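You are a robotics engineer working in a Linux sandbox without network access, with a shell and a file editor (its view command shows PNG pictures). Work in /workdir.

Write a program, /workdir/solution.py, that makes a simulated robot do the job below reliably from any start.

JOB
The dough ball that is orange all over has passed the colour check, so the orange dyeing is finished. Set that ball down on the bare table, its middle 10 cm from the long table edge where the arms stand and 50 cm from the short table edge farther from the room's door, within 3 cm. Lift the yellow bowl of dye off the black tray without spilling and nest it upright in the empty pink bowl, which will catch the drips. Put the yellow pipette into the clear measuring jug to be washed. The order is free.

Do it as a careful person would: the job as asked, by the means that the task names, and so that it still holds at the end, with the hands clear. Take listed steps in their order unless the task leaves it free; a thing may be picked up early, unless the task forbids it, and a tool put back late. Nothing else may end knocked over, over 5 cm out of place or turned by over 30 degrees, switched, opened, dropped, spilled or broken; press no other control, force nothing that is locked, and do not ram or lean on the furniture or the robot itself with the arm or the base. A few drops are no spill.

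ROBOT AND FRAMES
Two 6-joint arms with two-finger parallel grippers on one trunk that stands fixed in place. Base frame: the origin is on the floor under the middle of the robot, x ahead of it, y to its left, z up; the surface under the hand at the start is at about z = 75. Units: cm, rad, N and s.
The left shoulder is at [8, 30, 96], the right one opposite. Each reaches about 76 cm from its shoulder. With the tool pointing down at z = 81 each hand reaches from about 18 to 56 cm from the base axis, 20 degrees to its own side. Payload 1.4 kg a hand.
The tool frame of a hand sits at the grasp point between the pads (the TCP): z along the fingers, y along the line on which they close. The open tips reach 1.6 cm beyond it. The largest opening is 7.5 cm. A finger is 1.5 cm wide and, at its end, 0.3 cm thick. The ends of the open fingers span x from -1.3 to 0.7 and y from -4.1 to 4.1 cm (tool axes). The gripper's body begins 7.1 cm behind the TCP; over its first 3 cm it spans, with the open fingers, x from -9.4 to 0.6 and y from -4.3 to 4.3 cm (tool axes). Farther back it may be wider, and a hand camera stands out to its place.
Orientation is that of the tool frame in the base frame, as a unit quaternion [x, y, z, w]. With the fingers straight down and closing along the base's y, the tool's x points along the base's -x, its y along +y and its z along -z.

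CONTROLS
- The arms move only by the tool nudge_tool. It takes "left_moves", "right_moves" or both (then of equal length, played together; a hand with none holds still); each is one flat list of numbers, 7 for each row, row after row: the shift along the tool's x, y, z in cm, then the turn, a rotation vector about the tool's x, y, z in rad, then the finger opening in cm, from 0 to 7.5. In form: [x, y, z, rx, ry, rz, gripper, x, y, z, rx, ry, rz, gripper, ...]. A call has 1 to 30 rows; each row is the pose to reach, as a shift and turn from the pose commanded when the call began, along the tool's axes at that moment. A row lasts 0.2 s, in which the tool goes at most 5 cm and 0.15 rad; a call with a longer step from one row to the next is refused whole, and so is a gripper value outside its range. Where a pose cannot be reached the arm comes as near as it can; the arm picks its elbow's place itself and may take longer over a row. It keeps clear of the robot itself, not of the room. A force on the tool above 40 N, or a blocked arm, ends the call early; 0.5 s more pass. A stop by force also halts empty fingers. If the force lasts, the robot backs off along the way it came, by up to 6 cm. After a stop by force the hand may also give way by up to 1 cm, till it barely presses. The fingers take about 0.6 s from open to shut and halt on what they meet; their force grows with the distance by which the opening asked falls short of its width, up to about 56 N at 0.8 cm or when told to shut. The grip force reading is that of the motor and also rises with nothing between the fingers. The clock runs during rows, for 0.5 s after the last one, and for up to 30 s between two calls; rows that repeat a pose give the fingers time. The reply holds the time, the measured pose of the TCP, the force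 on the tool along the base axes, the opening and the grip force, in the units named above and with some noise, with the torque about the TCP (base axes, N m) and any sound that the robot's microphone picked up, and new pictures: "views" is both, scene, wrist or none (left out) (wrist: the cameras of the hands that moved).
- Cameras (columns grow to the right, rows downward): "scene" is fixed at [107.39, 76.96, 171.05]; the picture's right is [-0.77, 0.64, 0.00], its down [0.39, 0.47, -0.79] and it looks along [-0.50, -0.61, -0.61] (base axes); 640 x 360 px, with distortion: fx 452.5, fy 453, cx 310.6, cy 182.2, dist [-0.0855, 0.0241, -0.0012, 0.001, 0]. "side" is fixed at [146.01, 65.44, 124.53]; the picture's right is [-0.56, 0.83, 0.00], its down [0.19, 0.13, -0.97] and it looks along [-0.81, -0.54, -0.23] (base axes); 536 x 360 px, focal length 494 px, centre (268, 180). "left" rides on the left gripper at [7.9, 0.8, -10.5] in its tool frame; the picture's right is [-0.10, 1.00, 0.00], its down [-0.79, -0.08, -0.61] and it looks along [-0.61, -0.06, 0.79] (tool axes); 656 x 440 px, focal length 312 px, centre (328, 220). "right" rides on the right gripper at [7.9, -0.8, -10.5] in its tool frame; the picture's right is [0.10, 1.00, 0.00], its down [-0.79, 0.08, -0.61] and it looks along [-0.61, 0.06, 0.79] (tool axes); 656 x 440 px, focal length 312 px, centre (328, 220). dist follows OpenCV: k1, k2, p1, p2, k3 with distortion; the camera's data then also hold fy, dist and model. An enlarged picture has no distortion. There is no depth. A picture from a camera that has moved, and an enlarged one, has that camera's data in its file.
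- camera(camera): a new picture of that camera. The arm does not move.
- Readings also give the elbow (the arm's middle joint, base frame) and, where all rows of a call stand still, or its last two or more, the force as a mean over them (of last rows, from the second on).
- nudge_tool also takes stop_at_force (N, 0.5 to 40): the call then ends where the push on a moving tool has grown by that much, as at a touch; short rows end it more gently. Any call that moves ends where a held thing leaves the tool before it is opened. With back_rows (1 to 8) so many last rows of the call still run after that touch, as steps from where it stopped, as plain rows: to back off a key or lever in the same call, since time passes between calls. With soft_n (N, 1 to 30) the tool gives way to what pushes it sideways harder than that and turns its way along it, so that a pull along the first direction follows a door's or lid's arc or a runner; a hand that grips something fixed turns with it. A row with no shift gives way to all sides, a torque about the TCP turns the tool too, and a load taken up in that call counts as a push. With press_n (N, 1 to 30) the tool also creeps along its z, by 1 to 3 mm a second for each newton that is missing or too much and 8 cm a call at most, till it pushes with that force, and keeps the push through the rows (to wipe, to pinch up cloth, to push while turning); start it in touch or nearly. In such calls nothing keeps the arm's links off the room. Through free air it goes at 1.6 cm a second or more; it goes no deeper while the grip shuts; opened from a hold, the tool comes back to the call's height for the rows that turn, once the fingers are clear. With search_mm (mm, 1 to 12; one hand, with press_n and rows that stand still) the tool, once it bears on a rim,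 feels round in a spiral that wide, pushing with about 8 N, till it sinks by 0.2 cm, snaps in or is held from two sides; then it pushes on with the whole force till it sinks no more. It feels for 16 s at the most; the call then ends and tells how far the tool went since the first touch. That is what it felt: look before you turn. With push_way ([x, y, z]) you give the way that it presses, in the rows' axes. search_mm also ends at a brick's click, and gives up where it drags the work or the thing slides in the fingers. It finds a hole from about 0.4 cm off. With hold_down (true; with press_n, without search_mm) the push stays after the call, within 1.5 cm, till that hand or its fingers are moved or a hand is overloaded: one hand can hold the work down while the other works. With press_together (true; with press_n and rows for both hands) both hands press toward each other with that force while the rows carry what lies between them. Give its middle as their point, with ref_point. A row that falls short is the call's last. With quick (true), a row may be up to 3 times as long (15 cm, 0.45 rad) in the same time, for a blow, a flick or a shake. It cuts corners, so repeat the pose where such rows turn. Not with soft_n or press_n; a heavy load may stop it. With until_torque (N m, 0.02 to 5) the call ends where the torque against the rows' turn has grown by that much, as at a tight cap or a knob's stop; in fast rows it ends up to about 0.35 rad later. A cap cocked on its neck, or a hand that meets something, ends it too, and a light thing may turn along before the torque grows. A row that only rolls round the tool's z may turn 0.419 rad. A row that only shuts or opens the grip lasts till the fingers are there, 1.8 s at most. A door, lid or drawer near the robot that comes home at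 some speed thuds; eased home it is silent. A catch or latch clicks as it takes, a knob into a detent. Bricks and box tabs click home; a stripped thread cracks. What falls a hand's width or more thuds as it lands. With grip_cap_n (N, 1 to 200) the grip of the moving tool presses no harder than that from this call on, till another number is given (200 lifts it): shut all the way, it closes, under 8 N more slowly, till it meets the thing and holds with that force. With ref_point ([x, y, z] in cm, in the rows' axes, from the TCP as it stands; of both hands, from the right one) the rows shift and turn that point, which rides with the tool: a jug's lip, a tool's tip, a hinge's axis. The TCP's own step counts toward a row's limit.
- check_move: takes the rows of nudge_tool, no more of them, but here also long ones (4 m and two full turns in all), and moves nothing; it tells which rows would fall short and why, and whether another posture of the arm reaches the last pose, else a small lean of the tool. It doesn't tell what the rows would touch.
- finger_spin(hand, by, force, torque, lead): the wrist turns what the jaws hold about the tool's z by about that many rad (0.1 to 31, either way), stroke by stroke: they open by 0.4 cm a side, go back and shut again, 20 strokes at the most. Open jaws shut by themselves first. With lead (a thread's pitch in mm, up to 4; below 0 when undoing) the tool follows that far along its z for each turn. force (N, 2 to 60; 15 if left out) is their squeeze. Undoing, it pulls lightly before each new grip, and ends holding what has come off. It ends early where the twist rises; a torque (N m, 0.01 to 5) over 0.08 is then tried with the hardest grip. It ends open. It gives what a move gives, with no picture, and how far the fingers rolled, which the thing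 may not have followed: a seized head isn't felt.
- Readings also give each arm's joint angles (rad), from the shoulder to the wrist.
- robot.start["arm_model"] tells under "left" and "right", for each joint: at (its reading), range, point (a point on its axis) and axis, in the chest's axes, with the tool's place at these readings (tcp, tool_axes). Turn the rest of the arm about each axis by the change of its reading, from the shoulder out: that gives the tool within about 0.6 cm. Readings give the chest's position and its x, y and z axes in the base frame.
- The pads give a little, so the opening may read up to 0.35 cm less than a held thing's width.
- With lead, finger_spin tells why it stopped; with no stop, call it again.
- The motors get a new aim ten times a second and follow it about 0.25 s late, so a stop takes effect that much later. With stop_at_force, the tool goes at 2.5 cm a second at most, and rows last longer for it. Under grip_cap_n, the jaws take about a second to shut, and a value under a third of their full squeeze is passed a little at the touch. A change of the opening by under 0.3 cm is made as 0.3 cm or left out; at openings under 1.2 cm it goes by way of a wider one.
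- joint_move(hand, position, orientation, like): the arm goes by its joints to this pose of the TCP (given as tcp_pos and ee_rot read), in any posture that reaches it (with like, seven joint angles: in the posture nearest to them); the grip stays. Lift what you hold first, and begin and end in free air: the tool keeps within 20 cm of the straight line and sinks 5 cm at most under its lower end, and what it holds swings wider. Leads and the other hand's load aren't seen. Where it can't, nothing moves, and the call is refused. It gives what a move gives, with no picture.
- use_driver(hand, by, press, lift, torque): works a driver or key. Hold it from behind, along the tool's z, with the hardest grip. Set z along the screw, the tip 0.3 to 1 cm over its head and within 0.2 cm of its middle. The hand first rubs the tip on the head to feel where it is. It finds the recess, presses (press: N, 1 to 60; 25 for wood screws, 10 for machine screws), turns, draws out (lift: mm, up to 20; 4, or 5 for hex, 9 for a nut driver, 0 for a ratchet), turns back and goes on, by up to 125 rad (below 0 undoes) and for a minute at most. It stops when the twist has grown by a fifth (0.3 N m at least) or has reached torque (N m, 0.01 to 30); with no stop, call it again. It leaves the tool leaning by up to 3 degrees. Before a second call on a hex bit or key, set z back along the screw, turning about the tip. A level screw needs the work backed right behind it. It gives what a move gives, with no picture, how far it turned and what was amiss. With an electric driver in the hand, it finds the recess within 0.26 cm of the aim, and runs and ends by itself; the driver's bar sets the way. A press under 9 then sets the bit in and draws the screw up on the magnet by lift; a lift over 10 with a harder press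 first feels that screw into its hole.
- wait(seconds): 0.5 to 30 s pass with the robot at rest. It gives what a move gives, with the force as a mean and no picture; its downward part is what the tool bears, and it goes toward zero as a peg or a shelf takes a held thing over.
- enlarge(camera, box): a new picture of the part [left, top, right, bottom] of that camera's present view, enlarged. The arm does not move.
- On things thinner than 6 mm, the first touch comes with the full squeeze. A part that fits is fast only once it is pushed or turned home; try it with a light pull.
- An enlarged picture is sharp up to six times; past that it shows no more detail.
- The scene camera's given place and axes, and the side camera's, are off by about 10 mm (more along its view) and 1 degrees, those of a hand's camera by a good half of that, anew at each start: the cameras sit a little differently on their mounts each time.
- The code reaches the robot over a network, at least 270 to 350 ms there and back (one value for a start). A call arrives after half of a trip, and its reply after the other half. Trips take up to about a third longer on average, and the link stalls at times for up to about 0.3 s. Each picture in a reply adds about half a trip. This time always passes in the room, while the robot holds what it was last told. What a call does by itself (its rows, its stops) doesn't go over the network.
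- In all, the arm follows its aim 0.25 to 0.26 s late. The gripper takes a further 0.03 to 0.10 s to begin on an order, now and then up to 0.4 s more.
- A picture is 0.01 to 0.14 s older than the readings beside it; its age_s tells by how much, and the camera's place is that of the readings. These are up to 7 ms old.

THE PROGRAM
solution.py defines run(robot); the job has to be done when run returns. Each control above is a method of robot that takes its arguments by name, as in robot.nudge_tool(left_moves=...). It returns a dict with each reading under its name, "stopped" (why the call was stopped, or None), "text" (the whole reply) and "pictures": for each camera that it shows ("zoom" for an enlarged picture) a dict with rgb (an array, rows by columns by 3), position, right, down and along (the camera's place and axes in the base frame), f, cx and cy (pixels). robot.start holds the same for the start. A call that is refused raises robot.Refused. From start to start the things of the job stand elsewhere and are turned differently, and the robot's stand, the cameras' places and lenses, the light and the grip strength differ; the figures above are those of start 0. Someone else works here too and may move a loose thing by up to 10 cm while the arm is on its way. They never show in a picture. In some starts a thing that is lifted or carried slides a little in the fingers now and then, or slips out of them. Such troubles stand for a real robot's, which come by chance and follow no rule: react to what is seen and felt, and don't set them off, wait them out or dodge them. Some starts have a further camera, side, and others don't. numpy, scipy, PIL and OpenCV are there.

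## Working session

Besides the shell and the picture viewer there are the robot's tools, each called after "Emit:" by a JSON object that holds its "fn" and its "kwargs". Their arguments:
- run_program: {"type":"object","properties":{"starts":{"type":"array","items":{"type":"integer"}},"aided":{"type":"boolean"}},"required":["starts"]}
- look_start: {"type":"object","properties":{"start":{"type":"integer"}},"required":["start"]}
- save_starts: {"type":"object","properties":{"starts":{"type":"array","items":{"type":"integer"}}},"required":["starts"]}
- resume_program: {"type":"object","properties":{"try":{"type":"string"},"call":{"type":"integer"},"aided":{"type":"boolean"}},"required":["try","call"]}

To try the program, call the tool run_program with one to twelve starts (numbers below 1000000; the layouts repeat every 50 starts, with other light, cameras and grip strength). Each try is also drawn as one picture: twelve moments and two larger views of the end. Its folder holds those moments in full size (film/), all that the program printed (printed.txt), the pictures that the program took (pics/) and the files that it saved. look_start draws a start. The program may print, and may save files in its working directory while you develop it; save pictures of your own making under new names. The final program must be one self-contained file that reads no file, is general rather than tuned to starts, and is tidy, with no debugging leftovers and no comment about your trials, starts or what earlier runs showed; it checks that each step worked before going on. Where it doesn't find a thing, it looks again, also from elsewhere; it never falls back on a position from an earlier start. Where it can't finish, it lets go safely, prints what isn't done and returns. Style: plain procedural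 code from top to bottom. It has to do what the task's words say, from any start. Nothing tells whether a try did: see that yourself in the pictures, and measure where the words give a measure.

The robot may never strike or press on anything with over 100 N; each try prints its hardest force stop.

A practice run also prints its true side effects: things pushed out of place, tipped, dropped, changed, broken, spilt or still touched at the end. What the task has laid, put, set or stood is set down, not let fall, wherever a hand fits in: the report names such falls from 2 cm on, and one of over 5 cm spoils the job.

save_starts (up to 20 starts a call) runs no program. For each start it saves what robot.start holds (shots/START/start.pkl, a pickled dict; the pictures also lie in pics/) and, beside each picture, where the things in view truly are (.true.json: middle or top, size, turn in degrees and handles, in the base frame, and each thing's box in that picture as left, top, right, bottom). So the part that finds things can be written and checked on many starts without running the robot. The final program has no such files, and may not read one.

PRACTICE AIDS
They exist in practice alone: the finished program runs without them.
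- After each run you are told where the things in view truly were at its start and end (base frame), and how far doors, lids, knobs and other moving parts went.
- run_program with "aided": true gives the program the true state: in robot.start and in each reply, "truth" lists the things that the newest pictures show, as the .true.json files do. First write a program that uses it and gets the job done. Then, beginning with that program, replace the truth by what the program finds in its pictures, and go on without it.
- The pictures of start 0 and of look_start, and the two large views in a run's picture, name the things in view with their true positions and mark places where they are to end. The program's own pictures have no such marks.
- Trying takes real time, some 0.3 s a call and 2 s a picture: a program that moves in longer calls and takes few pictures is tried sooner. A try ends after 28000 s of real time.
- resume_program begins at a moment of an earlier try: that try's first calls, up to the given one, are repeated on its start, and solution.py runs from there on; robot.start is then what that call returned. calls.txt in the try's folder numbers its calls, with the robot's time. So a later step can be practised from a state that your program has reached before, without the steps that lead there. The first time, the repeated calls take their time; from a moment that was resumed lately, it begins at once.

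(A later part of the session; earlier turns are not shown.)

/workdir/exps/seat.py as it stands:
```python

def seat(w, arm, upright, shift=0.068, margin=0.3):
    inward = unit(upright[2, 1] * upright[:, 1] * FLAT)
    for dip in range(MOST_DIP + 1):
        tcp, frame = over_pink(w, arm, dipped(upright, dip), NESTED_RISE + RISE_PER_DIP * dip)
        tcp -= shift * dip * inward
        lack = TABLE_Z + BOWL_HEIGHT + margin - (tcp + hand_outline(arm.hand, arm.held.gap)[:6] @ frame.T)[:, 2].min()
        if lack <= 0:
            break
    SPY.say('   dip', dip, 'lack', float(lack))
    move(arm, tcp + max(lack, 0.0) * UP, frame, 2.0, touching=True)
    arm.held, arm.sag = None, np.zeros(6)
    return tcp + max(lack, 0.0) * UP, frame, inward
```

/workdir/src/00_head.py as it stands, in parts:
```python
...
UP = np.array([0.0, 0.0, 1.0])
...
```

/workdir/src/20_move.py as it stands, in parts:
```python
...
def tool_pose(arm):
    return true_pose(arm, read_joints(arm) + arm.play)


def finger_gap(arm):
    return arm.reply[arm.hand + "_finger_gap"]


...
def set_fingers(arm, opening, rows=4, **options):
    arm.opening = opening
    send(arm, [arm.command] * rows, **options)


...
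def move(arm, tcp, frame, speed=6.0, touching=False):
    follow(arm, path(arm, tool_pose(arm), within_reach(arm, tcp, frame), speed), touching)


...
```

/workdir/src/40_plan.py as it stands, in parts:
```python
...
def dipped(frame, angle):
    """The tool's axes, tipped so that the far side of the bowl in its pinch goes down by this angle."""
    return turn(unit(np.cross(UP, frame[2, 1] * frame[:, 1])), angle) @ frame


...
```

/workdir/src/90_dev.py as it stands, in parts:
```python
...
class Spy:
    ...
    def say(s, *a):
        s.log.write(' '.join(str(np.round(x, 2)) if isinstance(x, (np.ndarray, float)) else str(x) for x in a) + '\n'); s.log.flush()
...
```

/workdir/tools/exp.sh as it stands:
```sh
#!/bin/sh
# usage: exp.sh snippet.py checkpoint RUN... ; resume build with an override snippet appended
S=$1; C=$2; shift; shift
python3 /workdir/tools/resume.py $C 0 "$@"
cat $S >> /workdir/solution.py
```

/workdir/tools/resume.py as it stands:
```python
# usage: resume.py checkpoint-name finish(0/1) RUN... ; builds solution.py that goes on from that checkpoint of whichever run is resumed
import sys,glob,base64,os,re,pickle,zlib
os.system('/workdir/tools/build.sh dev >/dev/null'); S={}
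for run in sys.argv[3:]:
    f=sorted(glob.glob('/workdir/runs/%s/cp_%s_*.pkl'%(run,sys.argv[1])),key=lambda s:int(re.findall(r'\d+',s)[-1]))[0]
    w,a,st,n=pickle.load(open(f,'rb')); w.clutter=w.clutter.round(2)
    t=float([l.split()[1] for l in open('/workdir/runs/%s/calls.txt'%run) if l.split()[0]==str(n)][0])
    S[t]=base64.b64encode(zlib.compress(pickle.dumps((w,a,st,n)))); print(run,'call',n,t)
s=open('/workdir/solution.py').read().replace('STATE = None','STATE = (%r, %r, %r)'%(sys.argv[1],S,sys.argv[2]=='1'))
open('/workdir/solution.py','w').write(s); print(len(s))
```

Emit:
{"fn": "run_program", "kwargs": {"starts": [68,75,79,56], "aided": true}}

```text
start 68: the program ran to its end; ended at 549 s after 193 calls; force stops 0; side effects: pink bowl was pushed out of place; picture: runs/036_start68/film.png
truly, at the start (base frame, cm): all-orange dough ball middle [68.0, 20.0, 77.7], turned 90.0 degrees; craft table middle [107.0, 20.0, 37.5], turned 90.0 degrees; plastic bowl middle [71.0, 9.0, 78.0], turned 90.0 degrees; plastic bowl middle [51.8, 26.4, 77.7], turned 83.0 degrees; yellow pipette middle [50.5, 10.7, 75.5], turned -77.0 degrees; measuring jug middle [70.5, -20.0, 82.2], turned 0.0 degrees; scrap of dried leaf middle [55.8, 18.2, 75.2], turned 90.0 degrees; dark dried chickpea middle [56.3, 9.8, 75.3], turned 90.0 degrees; dark dried chickpea middle [55.1, 7.9, 75.4], turned 90.0 degrees; yellow pipette bulb middle [52.1, 5.5, 75.7], slid to -0.0 (shut 0.0, open 0.6); steel mixing bowl middle [62.0, -54.0, 80.2], turned 90.0 degrees; dark dried chickpea middle [64.4, -4.1, 75.4], turned 90.0 degrees; orange-dotted dough ball middle [75.5, 22.0, 77.4], turned 90.0 degrees; dye bottle middle [52.5, 67.0, 80.8], turned 98.0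 degrees; orange-flecked dough ball middle [77.5, 13.2, 77.4], turned 90.0 degrees; split dough ball middle [82.1, 28.1, 77.4], turned 90.0 degrees
truly, at the end (base frame, cm): all-orange dough ball middle [55.8, -21.9, 77.4], turned 74.0 degrees; craft table middle [107.0, 20.0, 37.5], turned 90.0 degrees; plastic bowl middle [71.1, 8.9, 79.6], turned -18.0 degrees; plastic bowl middle [71.1, 8.9, 78.0], turned 22.0 degrees; yellow pipette middle [50.5, 10.7, 75.5], turned -77.0 degrees; measuring jug middle [70.5, -20.0, 82.2], turned 0.0 degrees; lid middle [52.5, 67.0, 86.1], turned 98.0 degrees; steel mixing bowl middle [62.0, -54.0, 80.2], turned 90.0 degrees; dye bottle middle [52.5, 67.0, 80.8], turned 98.0 degrees; scrap of dried leaf middle [55.8, 18.2, 75.2], turned 90.0 degrees; lid middle [53.7, 73.8, 86.1], turned 80.0 degrees
truly, parts that move: yellow pipette bulb slides from 0 (shut) to 6 (open) mm: -0 at the start, -0 to -0 on the way, -0 at the end; red-stained pipette bulb slides from 0 (shut) to 6 (open) mm: -0 at the start, -0 to -0 on the way, -0 at the end; kitchen scale tare button slides from 0 (shut) to 2 (open) mm: -0 at the start, -0 to -0 on the way, -0 at the end

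start 75: the program ran to its end; ended at 917 s after 339 calls; force stops 0; side effects: pink bowl was pushed out of place; picture: runs/036_start75/film.png
truly, at the start (base frame, cm): all-orange dough ball middle [68.0, 25.0, 77.7], turned 90.0 degrees; craft table middle [107.0, 25.0, 37.5], turned 90.0 degrees; plastic bowl middle [71.0, 14.0, 78.0], turned 90.0 degrees; plastic bowl middle [50.3, 34.5, 77.7], turned 113.0 degrees; yellow pipette middle [48.9, 3.2, 75.5], turned 134.0 degrees; measuring jug middle [70.5, -15.0, 82.2], turned 0.0 degrees; scrap of dried leaf middle [55.8, 23.2, 75.2], turned 90.0 degrees; dark dried chickpea middle [55.1, 12.9, 75.4], turned 90.0 degrees; yellow pipette bulb middle [44.9, 6.8, 75.7], slid to -0.0 (shut 0.0, open 0.6); steel mixing bowl middle [62.0, -49.0, 80.2], turned 90.0 degrees; orange-dotted dough ball middle [75.5, 27.0, 77.4], turned 90.0 degrees; dark dried chickpea middle [64.4, 0.9, 75.4], turned 90.0 degrees; orange-flecked dough ball middle [77.5, 18.2, 77.4], turned 90.0 degrees; split dough ball middle [82.1, 33.1, 77.4], turned 90.0 degrees; kitchen scale middle [82.0, -29.5, 75.9], turned 94.0 degrees
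truly, at the end (base frame, cm): all-orange dough ball middle [55.3, -16.9, 77.4], turned 44.0 degrees; craft table middle [107.0, 25.0, 37.5], turned 90.0 degrees; plastic bowl middle [71.4, 13.7, 79.9], turned -85.0 degrees; plastic bowl middle [71.4, 13.7, 78.0], turned 84.0 degrees; yellow pipette middle [48.9, 3.2, 75.5], turned 134.0 degrees; measuring jug middle [70.5, -15.0, 82.2], turned 0.0 degrees; scrap of dried leaf middle [55.8, 23.2, 75.2], turned 90.0 degrees; steel mixing bowl middle [62.0, -49.0, 80.2], turned 90.0 degrees; dark dried chickpea middle [56.3, 14.8, 75.3], turned 90.0 degrees; dark dried chickpea middle [55.1, 12.9, 75.4], turned 90.0 degrees
truly, parts that move: yellow pipette bulb slides from 0 (shut) to 6 (open) mm: -0 at the start, -0 to -0 on the way, -0 at the end; red-stained pipette bulb slides from 0 (shut) to 6 (open) mm: -0 at the start, -0 to -0 on the way, -0 at the end; kitchen scale tare button slides from 0 (shut) to 2 (open) mm: -0 at the start, -0 to -0 on the way, -0 at the end

start 79: the program ran to its end; ended at 532 s after 199 calls; force stops 0; side effects: pink bowl was pushed out of place; picture: runs/036_start79/film.png
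truly, at the start (base frame, cm): all-orange dough ball middle [58.0, 25.0, 77.7], turned 90.0 degrees; craft table middle [97.0, 25.0, 37.5], turned 90.0 degrees; plastic bowl middle [61.0, 14.0, 78.0], turned 90.0 degrees; plastic bowl middle [40.7, 36.3, 77.7], turned 9.0 degrees; yellow pipette middle [37.3, -8.3, 75.5], turned 88.0 degrees; measuring jug middle [60.5, -15.0, 82.2], turned 0.0 degrees; scrap of dried leaf middle [45.8, 23.2, 75.2], turned 90.0 degrees; dark dried chickpea middle [46.3, 14.8, 75.3], turned 90.0 degrees; dark dried chickpea middle [45.1, 12.9, 75.4], turned 90.0 degrees; steel mixing bowl middle [52.0, -49.0, 80.2], turned 90.0 degrees; orange-dotted dough ball middle [65.5, 27.0, 77.4], turned 90.0 degrees; orange-flecked dough ball middle [67.5, 18.2, 77.4], turned 90.0 degrees; split dough ball middle [72.1, 33.1, 77.4], turned 90.0 degrees; kitchen scale middle [72.0, -29.5, 75.9], turned 94.0 degrees; dark dried chickpea middle [54.4, 0.9, 75.4], turned 90.0 degrees; blue-patched dough ball middle [72.2, 19.9, 77.5], turned 90.0 degrees
truly, at the end (base frame, cm): all-orange dough ball middle [46.3, -17.0, 77.4], turned 89.0 degrees; craft table middle [97.0, 25.0, 37.5], turned 90.0 degrees; plastic bowl middle [43.1, 35.0, 79.3], turned 16.0 degrees; plastic bowl middle [43.1, 35.0, 77.7], turned 76.0 degrees; yellow pipette middle [37.3, -8.3, 75.5], turned 88.0 degrees; measuring jug middle [60.5, -15.0, 82.2], turned 0.0 degrees; scrap of dried leaf middle [45.8, 23.2, 75.2], turned 90.0 degrees; dark dried chickpea middle [46.3, 14.8, 75.3], turned 90.0 degrees; dark dried chickpea middle [45.1, 12.9, 75.4], turned 90.0 degrees; steel mixing bowl middle [52.0, -49.0, 80.2], turned 90.0 degrees; orange-dotted dough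 ball middle [65.5, 27.0, 77.4], turned 90.0 degrees; orange-flecked dough ball middle [68.2, 18.8, 77.4], turned 77.0 degrees; lid middle [42.5, 72.0, 86.1], turned 98.0 degrees; split dough ball middle [72.1, 33.1, 77.4], turned 90.0 degrees; dye bottle middle [42.5, 72.0, 80.8], turned 98.0 degrees; dark dried chickpea middle [54.4, 0.9, 75.4], turned 90.0 degrees
truly, parts that move: yellow pipette bulb slides from 0 (shut) to 6 (open) mm: -0 at the start, -0 to -0 on the way, -0 at the end; kitchen scale tare button slides from 0 (shut) to 2 (open) mm: -0 at the start, -0 to -0 on the way, -0 at the end; red-stained pipette bulb slides from 0 (shut) to 6 (open) mm: -0 at the start, -0 to -0 on the way, -0 at the end
A move was cut short: stopped in row 5 (left hand): the held thing left the tool; the commanded pose is now the measured one

start 56: the program ran to its end; ended at 567 s after 201 calls; force stops 0; side effects: pink bowl was pushed out of place; picture: runs/036_start56/film.png
truly, at the start (base frame, cm): all-orange dough ball middle [68.0, 20.0, 77.7], turned 90.0 degrees; craft table middle [107.0, 20.0, 37.5], turned 90.0 degrees; plastic bowl middle [71.0, 9.0, 78.0], turned 90.0 degrees; plastic bowl middle [50.8, 32.9, 77.7], turned 112.0 degrees; yellow pipette middle [50.3, 3.6, 75.5], turned 88.0 degrees; measuring jug middle [70.5, -20.0, 82.2], turned 0.0 degrees; scrap of dried leaf middle [55.8, 18.2, 75.2], turned 90.0 degrees; yellow pipette bulb middle [50.1, 9.0, 75.7], slid to -0.0 (shut 0.0, open 0.6); dark dried chickpea middle [55.1, 7.9, 75.4], turned 90.0 degrees; steel mixing bowl middle [62.0, -54.0, 80.2], turned 90.0 degrees; dark dried chickpea middle [64.4, -4.1, 75.4], turned 90.0 degrees; orange-dotted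 dough ball middle [75.5, 22.0, 77.4], turned 90.0 degrees; lid middle [52.5, 67.0, 86.1], turned 98.0 degrees; dye bottle middle [52.5, 67.0, 80.8], turned 98.0 degrees; orange-flecked dough ball middle [77.5, 13.2, 77.4], turned 90.0 degrees; split dough ball middle [82.1, 28.1, 77.4], turned 90.0 degrees
truly, at the end (base frame, cm): all-orange dough ball middle [55.1, -22.0, 77.4], turned 77.0 degrees; craft table middle [107.0, 20.0, 37.5], turned 90.0 degrees; plastic bowl middle [71.3, 8.2, 79.9], turned 1.0 degrees; plastic bowl middle [71.2, 8.2, 78.0], turned 113.0 degrees; yellow pipette middle [50.3, 3.6, 75.5], turned 88.0 degrees; measuring jug middle [70.5, -20.0, 82.2], turned 0.0 degrees; lid middle [52.5, 67.0, 86.1], turned 98.0 degrees; steel mixing bowl middle [62.0, -54.0, 80.2], turned 90.0 degrees; dye bottle middle [52.5, 67.0, 80.8], turned 98.0 degrees; scrap of dried leaf middle [55.8, 18.2, 75.2], turned 90.0 degrees; yellow pipette bulb middle [50.1, 9.0, 75.7], slid to -0.0 (shut 0.0, open 0.6); lid middle [53.7, 73.8, 86.1], turned 80.0 degrees
truly, parts that move: yellow pipette bulb slides from 0 (shut) to 6 (open) mm: -0 at the start, -0 to -0 on the way, -0 at the end; red-stained pipette bulb slides from 0 (shut) to 6 (open) mm: -0 at the start, -0 to -0 on the way, -0 at the end; kitchen scale tare button slides from 0 (shut) to 2 (open) mm: -0 at the start, -0 to -0 on the way, -0 at the end
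```

```bash
cd /workdir && for r in runs/036*; do echo $r; grep TRIAL $r/log.txt; done; grep -A22 -m1 "unnest" runs/036_start68/log.txt | cut -c1-150
```

```text
runs/036_start56
TRIAL dip 13 lack -0.0 off -0.1 -0.2 z 80.9 t 13 Pt 0 pre 0.0 0.0 shift 0.0 0.0 yaw -3 end 79.3 0
TRIAL dip 14 lack -0.1 off -0.2 -0.1 z 80.9 t 15 Pt 0 pre 0.0 0.0 shift 0.0 -0.4 yaw 2 end 79.6 0
TRIAL fin
runs/036_start68
TRIAL dip 11 lack -0.0 off -0.0 -0.1 z 81.0 t 12 Pt 0 pre 0.0 0.0 shift -0.0 -0.1 yaw -1 end 79.3 0
TRIAL dip 13 lack -0.1 off 0.0 -0.1 z 81.3 t 13 Pt 0 pre 0.0 0.0 shift 0.7 0.3 yaw -3 end 79.3 0
TRIAL fin
runs/036_start75
TRIAL dip 13 lack -0.1 off -0.2 -0.2 z 81.0 t 13 Pt 0 pre 0.0 0.0 shift -0.0 -0.4 yaw 0 end 79.3 0
TRIAL dip 4 lack -0.0 off 0.0 0.1 z 80.2 t 5 Pt 0 pre 0.1 -0.0 shift 2.1 0.0 yaw 43 end 79.6 0
TRIAL dip 14 lack -0.1 off -0.1 -0.1 z 81.3 t 14 Pt 0 pre 0.0 0.0 shift 0.2 -0.1 yaw 1 end 79.3 0
TRIAL dip 14 lack -0.2 off -0.1 -0.0 z 81.2 t 14 Pt 0 pre 0.0 0.0 shift 0.1 -0.3 yaw -5 end 79.3 0
TRIAL dip 13 lack -0.1 off -0.1 0.1 z 81.1 t 14 Pt 0 pre 0.0 0.0 shift 0.1 0.0 yaw -1 end 79.6 0
TRIAL fin
runs/036_start79
TRIAL dip 13 lack -0.1 off -0.0 0.1 z 81.2 t 12 Pt 0 pre 0.0 0.0 shift 0.3 -0.1 yaw 0 end 79.5 0
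TRIAL dip 13 lack -0.1 off -0.2 -0.1 z 81.0 t 13 Pt 0 pre 0.0 0.0 shift 0.0 -0.1 yaw 2 end 79.3 0
TRIAL dip 14 lack -0.0 off -0.1 0.1 z 81.3 t 13 Pt 0 pre 0.0 0.0 shift 0.4 -0.1 yaw -7 end 79.3 0
TRIAL dropped
95 279.3 l _run><lambda>>unnest>travel 30 [45.  27.5 86. ] D32.0 t37 r-70 F [3 0 3] gap 2.85 0.1  
96 282.0 l _run><lambda>>unnest>travel 9 [45.6 27.6 84.8] D31.3 t41 r-79 F [-1  0  1] gap 2.85 0.2  
         miss [-0.2  0.1 -0.5] 0.8 sag [ 0.1 -0.   0.2]
97 285.2 l _run><lambda>>unnest>settle>settle>move 12 [45.8 27.5 81.2] D30.1 t41 r-79 F [1 0 1] gap 2.85 0.0  
         settled [ 0.05  0.07 -0.05] 0.3 at [45.95 27.45 81.83]
98 286.8 l _run><lambda>>unnest>grip>set_fingers 1 [45.8 27.6 81.2] D30.0 t41 r-79 F [0 0 1] gap 2.45 0.0  
99 287.9 l _run><lambda>>unnest>grip>set_fingers 1 [45.7 27.6 81.1] D29.9 t41 r-79 F [1 1 2] gap 2.05 0.1  
100 289.4 l _run><lambda>>unnest>grip>set_fingers 1 [45.7 27.6 81. ] D29.9 t41 r-79 F [-1  1  1] gap 1.77 0.1  
101 291.0 l _run><lambda>>unnest>grip>set_fingers 1 [45.7 27.5 81. ] D30.0 t41 r-79 F [-1  0  1] gap 1.46 0.0  
102 292.3 l _run><lambda>>unnest>grip>set_fingers 1 [45.8 27.6 81.1] D29.9 t41 r-79 F [0 1 1] gap 1.05 0.0  
103 294.9 l _run><lambda>>unnest>grip>set_fingers 8 [45.9 27.5 81.2] D30.0 t41 r-79 F [-1  0  2] gap 0.37 55.4  
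      TRUE yellow [51.6 25.8 79.6] 75.0 4
      TRUE pink [51.7 25.8 77.9] 75.0 3
104 298.0 l _run><lambda>>unnest>lift_bowl>move 11 [45.6 27.5 84.5] D30.9 t41 r-79 F [ 0  0 -5] gap 0.37 55.0  
      TRUE yellow [51.3 25.8 82.8] 75.0 4
      TRUE pink [51.3 26.  77.7] 76.0 
         miss [-0.2 -0.   0.3] 0.7 sag [ 0.9 -0.1  1.3]
105 301.7 l _run><lambda>>unnest>rise>move 14 [45.6 27.4 88.7] D32.5 t41 r-79 F [ 0  0 -5] gap 0.37 55.1  
      TRUE yellow [51.2 25.6 86.9] 74.0 4
106 None camera left _run><lambda>>unnest>look_past_bowl
   SEEN pink middle=[51.4  25.91 74.88] cover=0.28 fill=1.0 score=0.28
   HELD [ 4.43 -3.92  5.78] foot [51.49 25.55 83.69] tilt [-2.62  2.41]
107 309.7 l _run><lambda>>unnest>set_down>travel 30 [66.8 15.4 85. ] D49.3 t41 r-38 F [-11   4  -2] gap 0.37 55.2  
```

```bash
cd /workdir && grep -B34 "TRIAL dip 4" runs/036_start75/log.txt | cut -c1-160
```

```text
114 322.7 l _run>handle_bowl>grip>set_fingers 1 [69.5 19.  79.1] D48.9 t43 r-33 F [-5  0  1] gap 2.44 0.1  
115 324.2 l _run>handle_bowl>grip>set_fingers 1 [69.5 19.  79.1] D48.9 t43 r-33 F [-6  1  1] gap 2.13 0.1  
116 325.2 l _run>handle_bowl>grip>set_fingers 1 [69.5 19.  79.1] D48.9 t43 r-33 F [-6  1  2] gap 1.85 0.0  
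117 326.3 l _run>handle_bowl>grip>set_fingers 1 [69.5 19.  79.1] D48.9 t43 r-33 F [-5  1  1] gap 1.25 0.0  
118 327.3 l _run>handle_bowl>grip>set_fingers 1 [69.5 19.  79.1] D48.9 t43 r-33 F [-5  0  2] gap 0.91 0.1  
119 329.9 l _run>handle_bowl>grip>set_fingers 8 [69.4 19.1 79. ] D48.9 t43 r-33 F [-6  0  2] gap 0.47 52.8  
120 332.9 l _run>handle_bowl>lift_bowl>move 11 [69.  19.2 80.9] D49.1 t41 r-33 F [ 0  0 -4] gap 0.36 53.3  
      TRUE yellow [70.5 13.8 78.2] 53.0 1
         miss [-0.4  0.1 -1.2] 1.2 sag [ 0.9 -0.1  1.8]
   PLAN_NESTING frame
121 340.1 l _run>handle_bowl>nest_bowl>travel 30 [54.6 32.4 86.3] D35.7 t41 r-22 F [ 9  1 -4] gap 0.31 52.2  
      TRUE yellow [56.3 27.1 83.7] 55.0 1
122 344.1 l _run>handle_bowl>nest_bowl>travel 16 [47.9 38.4 87.1] D30.8 t42 r-13 F [ 5  0 -2] gap 0.31 53.0  
      TRUE yellow [49.8 33.  84.6] 56.0 2
         miss [ 0.1 -0.1  0.7] 0.5 sag [ 0.9 -0.   1.4]
123 345.9 l _run>handle_bowl>nest_bowl>settle>settle 5 [47.9 38.6 86.6] D30.3 t42 r-13 F [ 4  2 -1] gap 0.31 52.6  
      TRUE yellow [49.7 33.3 84.1] 55.0 3
         settled [0.   0.03 0.15] 0.6 at [47.91 38.42 86.5 ]
124 None camera left _run>handle_bowl>nest_bowl>look_past_bowl
   SEEN pink middle=[49.89 33.46 74.85] cover=0.44 fill=0.98 score=0.44
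   HELD [ 3.76 -4.03  5.33] foot [49.99 33.24 81.24] tilt [-2.95 -0.44]
125 349.3 l _run>handle_bowl>nest_bowl>move 8 [48.  38.9 85. ] D31.1 t40 r-13 F [-4 -1 -1] gap 0.31 53.0  
      TRUE yellow [49.8 33.6 82.5] 56.0 1
         miss [-0.1  0.1  0.3] 0.5 sag [ 0.9 -0.   1.4]
126 352.6 l _run>handle_bowl>nest_bowl>let_bowl_in>seat>move 12 [48.  38.5 83. ] D30.6 t39 r-11 F [0 0 0] gap 0.31 52.8  
      TRUE yellow [49.7 33.5 80.2] 55.0 5
         miss [-0.1  0.   0.4] 0.3 sag [ 0.9 -0.   1.4]
127 354.2 l _run>handle_bowl>nest_bowl>let_bowl_in>RELEASE>set_fingers 4 [48.1 38.5 83.1] D30.6 t39 r-11 F [0 0 0] gap 0.39 6.0  
128 356.0 l _run>handle_bowl>nest_bowl>let_bowl_in>RELEASE>set_fingers 4 [48.6 38.6 83.3] D30.6 t40 r-12 F [2 0 1] gap 4.0 0.0  
      TRUE yellow [50.2 31.3 79.6] 97.0 
      TRUE pink [50.2 31.3 77.7] 147.0 
129 358.2 l _run>handle_bowl>nest_bowl>let_bowl_in>back_off>set_fingers 5 [48.6 38.5 83.3] D30.5 t40 r-12 F [0 1 0] gap 2.99 0.3  
130 361.2 l _run>handle_bowl>nest_bowl>let_bowl_in>back_off>move 11 [47.4 38.6 86. ] D30.4 t40 r-11 F [ 4  1 -1] gap 2.99 0.1  
131 364.1 l _run>handle_bowl>nest_bowl>let_bowl_in>back_off>rise>move 10 [47.4 38.6 91. ] D32.6 t40 r-11 F [ 0  0 -2] gap 2.99 0.0  
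TRIAL dip 4 lack -0.0 off 0.0 0.1 z 80.2 t 5 Pt 0 pre 0.1 -0.0 shift 2.1 0.0 yaw 43 end 79.6 0
```

```bash
cd /workdir && ls runs | cut -c1-3 | uniq -c | tr '\n' ' '; for b in 010 011 012 013 014 015 016; do python3 tools/bowl.py $b 2>/dev/null | sed 's/^\([0-9_]*\) .*|dn\(.*|dn\)*/\1 /' | cut -c1-150; done; grep -A28 "^def nest_bowl" old/src_016/50_job.py
```

```text
      1 003       2 004       1 005       2 006       2 007       8 008       2 009       1 010       8 011      12 012      12 013       1 014      12 015      12 016       1 017       1 018       1 019       1 020       1 021       1 022       1 023       1 024       1 025       1 026       1 027      12 028       1 029       1 030       1 031      12 032       1 033       1 034       1 035       4 036 010_11 
011_1  Y(0.1 z80.0 t1) Y(0.3 z79.9 t1) P(0.3 z77.8 t1) |open Y(0.1 z79.6) |back |up
011_10  Y(0.1 z80.1 t3) Y(0.2 z79.9 t3) |open Y(0.2 y+11 z79.3) P(0.3 y+9 z77.7) |back |up
011_12  Y(0.0 z80.5 t2) Y(0.6 z80.1 t1) |open Y(0.0 y+4 z79.3) P(0.3 z77.7) |back |up
011_13  Y(0.1 z80.8 t2) Y(0.4 z80.5 t1) P(0.4 z77.7) |open Y(0.2 y-6 z80.0 t2) P(0.3 y-4 z77.7) |back Y(0.5 z79.6) P(0.5 z77.7) |up
011_3  Y(0.1 z80.3 t1) P(0.4 z77.7) Y(0.4 z80.0 t2) P(0.5 z77.8 t1) |open Y(0.1 z79.4) |back |up
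011_4  Y(0.2 z79.6 t2) P(0.8 z77.8 t1) |open |back |up
011_7  Y(0.1 z80.6 t2) P(0.5 y-5 z77.8) |open Y(0.3 z79.3) P(0.3 z77.7) |back |up
011_8  Y(0.0 z80.5 t2) Y(0.6 z80.1 t2) P(0.4 z77.7) |open Y(0.0 z79.5) |back |up
012_13  Y(0.1 z80.9 t1) Y(0.3 z80.7) |open Y(0.1 z79.6) |back |up
012_14  Y(0.1 z80.4 t9) P(0.4 z77.7) Y(0.2 z80.2 t9) |open Y(0.6 z79.8 t3) P(0.7 y+4 z77.7) |back Y(0.2 z79.3) P(0.3 z77.7) |up
012_15  Y(0.2 z79.5) |open |back |up
012_16  Y(0.3 z81.1 t1) |open Y(0.1 z79.5) |back |up
012_18  Y(0.2 z80.5 t5) P(0.3 z77.7) Y(0.3 z80.3 t4) |open Y(0.7 z79.9 t2) P(0.7 z77.7) |back Y(0.8 z79.5 t3) P(0.9 z77.9 t3) |up Y(2.2 y+6 z79.3) P(2
012_19  Y(0.0 z80.6 t2) Y(0.3 z80.3 t1) P(0.4 z77.8 t1) |open |back Y(0.9 y-6 z80.2 t12) P(1.1 y-4 z78.4 t11) |up Y(0.2 z79.6) P(0.6 z77.7)
012_2  Y(0.0 z80.3 t1) P(0.3 z77.7) Y(0.2 z80.1 t1) |open Y(0.0 z79.6) |back |up
012_22  Y(0.8 z79.8 t5) P(0.8 z77.8 t1) |open Y(0.9 y-9 z79.3) P(0.9 y-9 z77.7) |back |up
012_25  Y(0.1 z80.5 t1) P(0.6 z77.7) Y(0.5 z80.1 t1) P(0.7 z77.9 t3) |open Y(0.2 z79.6) |back |up
012_26  Y(0.1 z80.4 t2) Y(0.2 z80.2 t1) |open Y(0.3 z79.6) P(0.3 y-4 z77.7) |back |up
012_34  Y(0.1 z80.3 t3) P(0.5 z77.7) Y(0.3 z80.1 t2) P(0.4 z77.7) |open Y(0.5 z79.9 t1) P(0.6 z77.7) |back Y(0.6 y+22 z79.3 t1) P(0.8 y+22 z77.8 t1) |
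012_7  Y(0.2 z80.2 t1) P(0.6 z77.7) |open Y(0.6 y+4 z80.0 t3) P(0.5 z77.7) |back Y(0.4 z79.6) P(0.6 z77.7) |up
013_14  Y(0.1 z81.1 t2) |open Y(0.0 z79.3) |back |up
013_15  Y(0.0 z80.8 t1) |open Y(0.2 z79.6) |back |up
013_17  Y(0.2 z81.1 t2) |open Y(0.3 y+10 z79.3) |back |up
013_18  |open Y(0.1 z79.3) P(0.4 z77.7) |back |up
013_19  Y(0.1 z81.1 t2) |open Y(0.1 z79.6) |back |up
013_22  Y(0.1 z81.1 t4) |open Y(0.1 z79.4) |back |up
013_25  Y(0.0 z80.8 t1) |open Y(1.3 z79.6) P(1.0 z77.7) |back |up
013_30  Y(0.1 z81.3 t3) |open Y(0.1 z79.3) P(0.4 z77.7) |back |up
013_34  Y(0.1 z81.2 t5) |open Y(0.2 y+17 z79.3) P(0.4 y+24 z77.7) |back |up
013_5  Y(0.1 z80.8 t1) |open Y(0.1 z79.3) P(0.3 z77.7) |back |up
013_6  Y(0.1 z81.3 t4) |open Y(2.5 y+6 z79.3) P(2.5 z77.7) |back |up
013_7  |open Y(1.0 z79.3) P(0.4 z77.7) |back |up
015_18  Y(0.1 z81.0 t1) |soft0.49/7.7 Y(0.1 z80.6 t5) |open Y(0.2 z79.6) P(0.5 y+12 z77.7) |back |up
015_20  Y(0.3 z81.1 t1) |soft0.49/7.4 |open Y(0.1 z79.5) |back |up
015_21  Y(0.2 z80.7 t2) |soft0.42/7.9 |open Y(0.9 y-9 z79.3) P(1.1 y-8 z77.7) |back |up
015_23  Y(0.4 z80.1 t4) |soft0.43/7.1 |open |back |up
015_24  Y(0.2 z80.6 t3) |soft0.52/8.0 |open Y(0.0 z79.3) P(0.3 z77.7) |back |up
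015_25  Y(0.4 z80.2 t3) |soft0.69/5.4 Y(0.2 z80.0 t6) |open Y(0.2 z79.3) P(0.4 y-5 z77.7) |back |up
015_27  Y(0.4 z79.7 t2) |soft0.39/8.9 |open |back |up
015_28  Y(0.2 z80.3 t3) |soft0.41/6.8 Y(0.0 z80.0 t4) |open Y(0.1 z79.6) |back |up
015_29  Y(0.2 z80.6 t1) |soft0.56/7.1 |open Y(0.4 z79.3) P(0.4 z77.7) |back |up
015_34  Y(0.1 z80.7 t6) |soft0.44/6.7 Y(0.4 z80.5 t11) P(0.7 y+13 z77.7) |open Y(0.2 z79.3) |back |up
015_6  Y(0.1 z80.4 t3) P(0.3 z77.7) |soft0.45/7.1 |open Y(0.1 z79.3) P(0.4 z77.7) |back |up
015_7  Y(0.8 z80.9 t7) P(1.1 y+18 z78.2 t1) |soft0.4/5.7 Y(0.5 z80.8 t12) P(0.4 y+12 z77.9 t2) |open Y(0.3 z79.6) P(0.2 z77.7) |back |up
016_18  Y(0.5 z80.5 t4) |soft0.46/6.9 |open Y(0.1 z79.3) P(0.3 z77.7) |back |up
016_21  Y(0.3 z80.5 t4) |soft0.47/8.3 |open Y(0.3 z79.3) |back |up
016_22  Y(0.3 z80.3 t4) |soft0.41/6.0 |open Y(0.2 z79.3) P(0.5 z77.7) |back |up
016_31  Y(0.2 z80.8 t4) |soft0.46/5.9 |open Y(0.2 z79.6) P(0.6 z77.7) |back |up
016_32  Y(0.3 z80.0 t1) |soft0.44/6.5 |open Y(0.7 y+13 z79.5) P(0.7 y+9 z77.7) |back |up
016_33  Y(0.5 z80.7 t4) |soft0.48/8.1 |open Y(0.7 y-13 z79.3) P(1.0 y-15 z77.7) |back |up
016_34  Y(0.2 z79.9 t4) |soft0.3/7.6 P(0.3 z77.8 t1) |open Y(0.2 z79.6) |back |up
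016_35  Y(0.2 z80.5 t3) |soft0.44/6.4 |open Y(2.7 y-29 z79.3) P(2.9 y-24 z77.7) |back |up
016_36  Y(0.2 z80.3 t4) |soft0.49/7.7 |open Y(0.5 z79.8 t1) P(0.5 y-4 z77.8 t2) |back Y(0.3 z79.3) |up
016_37  Y(0.3 z80.1 t3) |soft0.52/5.6 |open Y(0.1 z79.6) |back |up
016_38  Y(0.4 z79.8 t4) P(0.4 z77.7) |soft0.43/7.8 |open Y(0.1 z79.5) |back |up
016_7  Y(0.2 z80.3 t4) |soft0.46/8.2 Y(0.1 z80.0 t6) |open Y(0.0 z79.3) |back |up
def nest_bowl(w, arm):
    """Line the held bowl up over the pink one by sight, and lower it in till the fingertips are at the pink rim."""
    for _ in range(5):
        frame = plan_nesting(w, arm)
        if frame is None:
            break
        travel(arm, *over_pink(w, arm, frame, BOWL_HEIGHT + 2.3), obstacles(w), 6.0)
        settle(arm, *over_pink(w, arm, frame, BOWL_HEIGHT + 2.3), 3.0)
        if not look_past_bowl(w, arm) and not watch(w, arm, "pink"):
            break
        frame = levelled(arm)
        if apart(tool_pose(arm)[0], over_pink(w, arm, frame, 0.0)[0]) > 0.7 or angle_between(tool_pose(arm)[1], frame) > 4:
            continue
        entered = over_pink(w, arm, frame, BOWL_HEIGHT - 1.5)
        move(arm, *entered, 3.0, touching=True)
        if tool_pose(arm)[0][2] > entered[0][2] + 0.8:
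            rise(arm, 3.0, 3.0)
            continue
        tcp, frame = over_pink(w, arm, dipped(frame, 3.0), NESTED_RISE)
        tips = tcp + hand_outline(arm.hand, arm.held.gap)[:6] @ frame.T
        move(arm, tcp + max(TABLE_Z + BOWL_HEIGHT + 0.1 - tips[:, 2].min(), 0.0) * UP, frame, 2.0, touching=True)
        arm.held, arm.sag = None, np.zeros(6)
        set_fingers(arm, 0.0, 4, grip_cap_n=4.0)
        w.things["yellow"] = new_thing(at_height(w.things["pink"].middle, NESTED_RISE))
        back_off(arm, "yellow")
        return
    free_hands(w)
```

```bash
cd /workdir && for r in 013_start6 016_start35 013_start25 015_start21 016_start33 013_start34 012_start18; do echo $r; grep -E "TRUE (pink|yellow \[)|nest_bowl>(back_off|set_f|move)" runs/$r/log.txt | tail -n 14 | cut -c1-140 | sed 's/handle_bowl>nest_bowl>//' | tail -n 9; done
```

```text
013_start6
138 400.5 l move 15 [48.2 37.4 83.2] D29.0 t42 r-21 F [-1  0  0] gap 0.38 57.8  
      TRUE yellow [50.9 32.7 81.6] 85.0 3
139 402.6 l move 6 [48.2 37.4 82.8] D28.7 t42 r-21 F [0 0 0] gap 0.38 58.1  
      TRUE yellow [50.8 32.7 81.3] 85.0 4
140 404.6 l back_off>set_fingers 5 [48.8 37.5 83.2] D28.7 t44 r-21 F [-1  1  1] gap 2.98 0.1  
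      TRUE yellow [53.2 32.2 79.3] 91.0 
      TRUE pink [53.2 32.2 77.7] 111.0 
141 407.8 l back_off>move 11 [47.6 37.4 86. ] D28.4 t44 r-21 F [ 4  0 -2] gap 2.98 0.0  
142 410.7 l back_off>rise>move 10 [47.6 37.5 91. ] D30.6 t44 r-21 F [ 0  0 -1] gap 2.98 0.1  
016_start35
      TRUE yellow [47.4 22.9 82.3] 93.0 1
116 331.0 l move 11 [44.1 26.6 83.2] D28.5 t32 r-42 F [-3  1 -1] gap 0.32 50.5  
      TRUE yellow [47.4 22.7 80.5] 93.0 3
117 332.7 l set_fingers 4 [44.1 26.7 83.2] D28.6 t32 r-42 F [-4  2 -1] gap 0.44 6.4  
118 334.8 l back_off>set_fingers 5 [44.8 26.4 83.6] D28.7 t34 r-42 F [-2  1  0] gap 3.04 0.1  
      TRUE yellow [46.2 20.3 79.3] 64.0 
      TRUE pink [46.2 20.3 77.7] -116.0 
119 337.9 l back_off>move 11 [44.1 26.1 86.5] D29.3 t34 r-42 F [ 1  0 -2] gap 3.04 0.0  
120 340.7 l back_off>rise>move 10 [44.  26.1 91.4] D31.7 t34 r-43 F [ 0  1 -2] gap 3.04 0.1  
013_start25
126 361.4 l move 13 [45.2 38.1 84.4] D28.4 t26 r109 F [ 0 -1  0] gap 0.66 52.9  
      TRUE yellow [50.  34.6 82.1] 105.0 1
127 364.0 l move 9 [45.2 37.9 83.1] D28.0 t26 r109 F [1 1 1] gap 0.66 52.9  
      TRUE yellow [50.  34.6 80.8] 104.0 1
128 366.1 l back_off>set_fingers 5 [45.7 37.9 83.4] D27.9 t27 r109 F [1 1 0] gap 2.94 0.1  
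      TRUE yellow [51.2 34.  79.6] 107.0 
      TRUE pink [51.2 34.  77.7] 113.0 
129 369.1 l back_off>move 11 [45.  37.6 86.3] D28.2 t27 r109 F [ 0  0 -2] gap 2.94 0.1  
130 372.0 l back_off>rise>move 10 [45.  37.6 91.3] D30.5 t27 r109 F [ 0  0 -2] gap 2.94 0.0  
015_start21
      TRUE yellow [45.9 41.  81.7] 88.0 1
121 353.3 l move 10 [42.2 44.  82.2] D29.7 t30 r-26 F [-2  0  0] gap 0.34 51.8  
      TRUE yellow [46.1 40.9 80.7] 88.0 2
122 354.9 l set_fingers 4 [42.2 44.  82.1] D29.7 t30 r-26 F [-3 -1 -2] gap 0.42 7.9  
123 356.9 l back_off>set_fingers 5 [42.7 44.2 82.4] D29.8 t31 r-26 F [-2  1  0] gap 3.0 0.1  
      TRUE yellow [46.8 40.3 79.3] 79.0 
      TRUE pink [46.8 40.3 77.7] 99.0 
124 359.9 l back_off>move 11 [42.  43.8 85.3] D30.1 t31 r-26 F [ 0  0 -2] gap 3.0 0.1  
125 362.8 l back_off>rise>move 10 [42.1 43.7 90.3] D32.5 t31 r-26 F [ 0  0 -2] gap 3.0 0.2  
016_start33
      TRUE yellow [45.5 28.1 82.3] 90.0 1
137 384.1 l move 11 [42.4 31.7 82.3] D27.5 t30 r-38 F [-4  1 -2] gap 0.42 51.5  
      TRUE yellow [46.  28.  80.7] 90.0 4
138 385.7 l set_fingers 4 [42.4 31.7 82.3] D27.5 t30 r-38 F [-3  0 -1] gap 0.48 8.1  
139 387.7 l back_off>set_fingers 5 [42.8 31.6 82.4] D27.6 t31 r-38 F [-2  1 -1] gap 2.97 0.2  
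      TRUE yellow [46.6 27.7 79.3] 77.0 
      TRUE pink [46.6 27.7 77.7] -83.0 
140 390.7 l back_off>move 11 [41.9 31.4 85.4] D27.8 t31 r-38 F [-1  1 -2] gap 2.97 0.0  
141 393.5 l back_off>rise>move 10 [41.9 31.4 90.4] D30.4 t31 r-38 F [ 0  1 -3] gap 2.97 0.0  
013_start34
120 357.1 l move 15 [47.4 39.9 84.3] D27.3 t46 r-22 F [0 1 0] gap 0.36 56.7  
      TRUE yellow [50.7 35.2 81.7] 89.0 5
121 359.2 l move 6 [47.5 39.9 84. ] D27.3 t46 r-21 F [-3 -1 -2] gap 0.36 56.9  
      TRUE yellow [50.8 35.2 81.2] 89.0 5
122 361.3 l back_off>set_fingers 5 [48.3 39.9 84.6] D27.5 t48 r-21 F [-2 -1  1] gap 2.96 0.0  
      TRUE yellow [50.7 35.  79.3] 106.0 
      TRUE pink [50.7 35.  77.7] 86.0 
123 364.4 l back_off>move 11 [47.  39.7 87.2] D27.1 t48 r-21 F [ 2  0 -2] gap 2.96 0.1  
124 367.2 l back_off>rise>move 10 [47.  39.9 92.3] D29.4 t48 r-21 F [ 0  0 -2] gap 2.96 0.1  
012_start18
145 429.0 l back_off>set_fingers 5 [50.3 31.1 81.5] D29.6 t42 r-26 F [ 0  0 -1] gap 1.98 0.1  
      TRUE yellow [52.8 27.  79.9] 84.0 2
      TRUE pink [52.7 27.1 77.7] 85.0 
146 432.1 l back_off>move 11 [48.8 31.1 84.1] D28.9 t42 r-27 F [ 3  0 -2] gap 1.98 0.0  
      TRUE yellow [53.2 26.3 79.5] 87.0 3
      TRUE pink [53.2 26.3 77.9] 87.0 3
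147 435.0 l back_off>rise>move 10 [49.  31.1 89.2] D30.8 t42 r-26 F [ 0  0 -3] gap 1.98 0.1  
      TRUE yellow [51.5 27.7 79.3] 93.0 
      TRUE pink [51.5 27.7 77.7] 93.0 
```

```bash
cd /workdir && ls runs/034_start68/film runs/033_start68/film; tail -8 runs/034_start68/calls.txt | cut -c1-200; python3 -c "import mujoco" 2>&1 | tail -1; which gcc g++ cc
```

```text
runs/033_start68/film:
00_0s.png
01_20s.png
02_51s.png
03_90s.png
04_111s.png
05_145s.png
06_174s.png
07_223s.png
08_265s.png
09_312s.png
10_392s.png
11_438s.png

runs/034_start68/film:
00_413s.png
01_413s.png
02_413s.png
03_413s.png
04_413s.png
05_413s.png
06_431s.png
07_431s.png
08_431s.png
09_431s.png
10_431s.png
11_431s.png
142 412.9 s nudge_tool
143 413.2 s camera
144 417.1 s nudge_tool
145 424.0 s nudge_tool
146 425.5 s nudge_tool
147 427.1 s nudge_tool
148 429.2 s nudge_tool
149 431.0 s waitwhich: no gcc in (/usr/local/sbin:/usr/local/bin:/usr/sbin:/usr/bin:/sbin:/bin)
which: no g++ in (/usr/local/sbin:/usr/local/bin:/usr/sbin:/usr/bin:/sbin:/bin)
which: no cc in (/usr/local/sbin:/usr/local/bin:/usr/sbin:/usr/bin:/sbin:/bin)
```

```bash
cd /workdir && cat exps/seat.py > exps/c.py && cat >> exps/c.py <<'E'

_note = Spy.note
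def note(s, r):
    s.say('      ', *['%s %s y%d t%d %s' % ('Y' if t['size'][0] > 11.75 else 'P', t['centre'], t['yaw'], t['tilt'], t['foot_top_z']) for t in r.get('truth', []) if t['name'] == 'plastic bowl' and t['centre'][1] < 55])
Spy.note = note
def let_bowl_in(w, arm, upright):
    keep = arm.held; sag = arm.sag.copy()
    tcp, frame, inward = seat(w, arm, upright)
    arm.sag = sag
    for dz in (0.4, 0.8, 1.2):
        move(arm, tcp - dz * UP, frame, 1.5, touching=True)
    set_fingers(arm, 0.0, 4, grip_cap_n=4.0)
    g = finger_gap(arm)
    set_fingers(arm, g + 0.1, 3)
    set_fingers(arm, g + 0.1, 3)
    P, R = tool_pose(arm); tip = P + 1.6 * R[:, 2]
    for a in (3, 6, 9, 12):
        Rn = dipped(R, -a)
        move(arm, tip - 1.6 * Rn[:, 2] + 0.02 * a * UP, Rn, 2.0, touching=True)
    set_fingers(arm, 2.0, 3)
E
tools/exp.sh exps/c.py let_bowl_in 032_start68 032_start75 032_start79
```

```text
032_start68 call 144 417.1
032_start75 call 123 358.0
032_start79 call 101 290.9
333197
```

Emit:
{"fn": "resume_program", "kwargs": {"try": "032_start68", "call": 144, "aided": true}}

```text
start 68: the program ran to its end; ended at 451 s after 13 calls; force stops 0; side effects: none; picture: runs/037_start68/film.png
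truly, at the start (base frame, cm): all-orange dough ball middle [68.0, 20.0, 77.7], turned 90.0 degrees; craft table middle [107.0, 20.0, 37.5], turned 90.0 degrees; plastic bowl middle [71.0, 9.0, 78.0], turned 90.0 degrees; plastic bowl middle [51.8, 26.4, 77.7], turned 83.0 degrees; yellow pipette middle [50.5, 10.7, 75.5], turned -77.0 degrees; measuring jug middle [70.5, -20.0, 82.2], turned 0.0 degrees; scrap of dried leaf middle [55.8, 18.2, 75.2], turned 90.0 degrees; dark dried chickpea middle [56.3, 9.8, 75.3], turned 90.0 degrees; dark dried chickpea middle [55.1, 7.9, 75.4], turned 90.0 degrees; yellow pipette bulb middle [52.1, 5.5, 75.7], slid to -0.0 (shut 0.0, open 0.6); steel mixing bowl middle [62.0, -54.0, 80.2], turned 90.0 degrees; dark dried chickpea middle [64.4, -4.1, 75.4], turned 90.0 degrees; orange-dotted dough ball middle [75.5, 22.0, 77.4], turned 90.0 degrees; dye bottle middle [52.5, 67.0, 80.8], turned 98.0 degrees; orange-flecked dough ball middle [77.5, 13.2, 77.4], turned 90.0 degrees; split dough ball middle [82.1, 28.1, 77.4], turned 90.0 degrees
truly, at the end (base frame, cm): all-orange dough ball middle [55.3, -21.9, 77.4], turned 60.0 degrees; craft table middle [107.0, 20.0, 37.5], turned 90.0 degrees; plastic bowl middle [53.8, 25.8, 79.9], turned 94.0 degrees; plastic bowl middle [53.8, 25.7, 77.7], turned 94.0 degrees; yellow pipette middle [72.3, -19.3, 82.6], turned -169.0 degrees; measuring jug middle [70.5, -20.0, 82.2], turned 0.0 degrees; scrap of dried leaf middle [55.8, 18.2, 75.2], turned 90.0 degrees; orange-dotted dough ball middle [75.5, 22.0, 77.4], turned 90.0 degrees; split dough ball middle [82.1, 28.1, 77.4], turned 90.0 degrees; orange-flecked dough ball middle [77.5, 13.2, 77.4], turned 90.0 degrees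; blue-patched dough ball middle [82.2, 14.9, 77.5], turned 90.0 degrees; lid middle [52.5, 67.0, 86.1], turned 98.0 degrees; dye bottle middle [52.5, 67.0, 80.8], turned 98.0 degrees; dark dried chickpea middle [64.4, -4.1, 75.4], turned 90.0 degrees; dented dough ball middle [78.0, 2.1, 77.6], turned 90.0 degrees; red-stained pipette middle [90.7, 40.1, 80.1], turned 154.0 degrees
truly, parts that move: yellow pipette bulb slides from 0 (shut) to 6 (open) mm: -0 at the start, -0 to -0 on the way, -0 at the end
```

```bash
cd /workdir && for r in runs/037*; do sed -n '/PLAN_BOWL/,$p' $r/log.txt | cut -c1-170 | sed 's/<lambda>>let_bowl_in>//'; done
```

```text
   PLAN_BOWL resumed
   dip 14 lack -0.06
145 424.0 l seat>move 30 [50.1 30.7 82.2] D32.2 t39 r-21 F [-3  0 -2] gap 0.5 54.6  
       Y [51.9, 26.5, 81.0] y86 t14 [76.5, 85.4] P [51.8, 26.4, 77.7] y83 t0 [75.0, 80.5]
146 425.5 l seat>move 3 [50.1 30.8 82.1] D32.2 t39 r-21 F [-3  2 -2] gap 0.5 55.2  
       Y [51.9, 26.5, 80.9] y86 t14 [76.5, 85.4] P [51.8, 26.4, 77.7] y83 t0 [75.0, 80.5]
         miss [-0.1 -0.1  0.2] 0.5 sag [ 1.1 -0.2  1.5]
147 427.8 l move 7 [50.4 31.  82.1] D32.3 t39 r-21 F [-2  0 -1] gap 0.5 55.3  
       Y [52.3, 26.5, 80.9] y87 t14 [76.5, 85.3] P [52.1, 26.3, 77.7] y84 t0 [75.0, 80.5]
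         miss [ 0.3 -0.1  0.6] 0.8 sag [ 1.1 -0.2  1.5]
148 430.4 l move 9 [50.3 31.  81.7] D31.9 t40 r-21 F [0 0 1] gap 0.5 54.9  
       Y [52.2, 26.5, 80.6] y87 t14 [76.2, 84.9] P [52.2, 26.3, 77.7] y84 t0 [75.0, 80.5]
         miss [ 0.2 -0.1  0.6] 1.2 sag [ 1.1 -0.2  1.5]
149 433.1 l move 9 [50.8 30.9 81.6] D32.1 t40 r-21 F [-3  0  1] gap 0.5 54.8  
       Y [52.7, 26.5, 80.5] y87 t13 [76.3, 84.8] P [52.7, 26.3, 77.7] y84 t0 [75.0, 80.5]
         miss [ 0.6 -0.1  0.9] 1.8 sag [ 1.1 -0.2  1.5]
150 434.8 l set_fingers 4 [50.8 30.9 81.6] D32.1 t40 r-21 F [-3  0  1] gap 0.56 8.1  
       Y [52.7, 26.5, 80.5] y87 t13 [76.3, 84.8] P [52.7, 26.3, 77.7] y84 t0 [75.0, 80.5]
151 436.2 l set_fingers 3 [51.  31.  81.7] D32.1 t41 r-21 F [-3  0  0] gap 0.71 0.1  
       Y [52.7, 26.5, 80.5] y87 t13 [76.3, 84.8] P [52.7, 26.2, 77.7] y83 t0 [75.0, 80.5]
152 437.7 l set_fingers 3 [51.  31.  81.7] D32.1 t41 r-21 F [-4  0  0] gap 0.71 0.3  
       Y [52.7, 26.5, 80.5] y87 t13 [76.3, 84.8] P [52.7, 26.2, 77.7] y83 t0 [75.0, 80.5]
153 440.6 l move 10 [51.5 30.8 82.7] D31.5 t43 r-22 F [ 3  0 -2] gap 0.59 0.8  
       Y [53.6, 26.1, 80.1] y90 t9 [76.4, 83.8] P [53.6, 25.9, 77.7] y91 t0 [75.0, 80.5]
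         miss [ 0.6 -0.2  0.9] 2.1 sag [ 1.1 -0.2  1.5]
154 443.3 l move 9 [51.6 30.9 82.5] D31.1 t43 r-23 F [0 0 1] gap 0.62 0.8  
       Y [53.7, 26.0, 80.0] y90 t8 [76.4, 83.6] P [53.7, 25.9, 77.7] y90 t0 [75.0, 80.5]
         miss [ 0.7 -0.2  0.7] 2.0 sag [ 1.1 -0.2  1.5]
155 446.1 l move 10 [51.4 30.8 82.5] D30.5 t44 r-24 F [ 3 -1 -3] gap 0.62 1.3  
       Y [53.7, 25.8, 80.0] y92 t7 [76.4, 83.6] P [53.7, 25.7, 77.7] y93 t0 [75.0, 80.5]
         miss [ 0.5 -0.3  0.7] 1.8 sag [ 1.1 -0.2  1.5]
156 448.8 l move 9 [51.3 30.8 82.4] D30.1 t44 r-25 F [ 1 -1  0] gap 0.65 2.4  
       Y [53.8, 25.8, 79.9] y94 t7 [76.4, 83.4] P [53.8, 25.7, 77.7] y94 t0 [75.0, 80.5]
         miss [ 0.5 -0.3  0.5] 1.3 sag [ 1.1 -0.2  1.5]
157 450.5 l set_fingers 3 [51.6 30.8 82.5] D30.1 t45 r-25 F [0 0 1] gap 2.05 0.1  
       Y [53.8, 25.8, 79.9] y94 t6 [76.4, 83.4] P [53.8, 25.7, 77.7] y94 t0 [75.0, 80.5]
```

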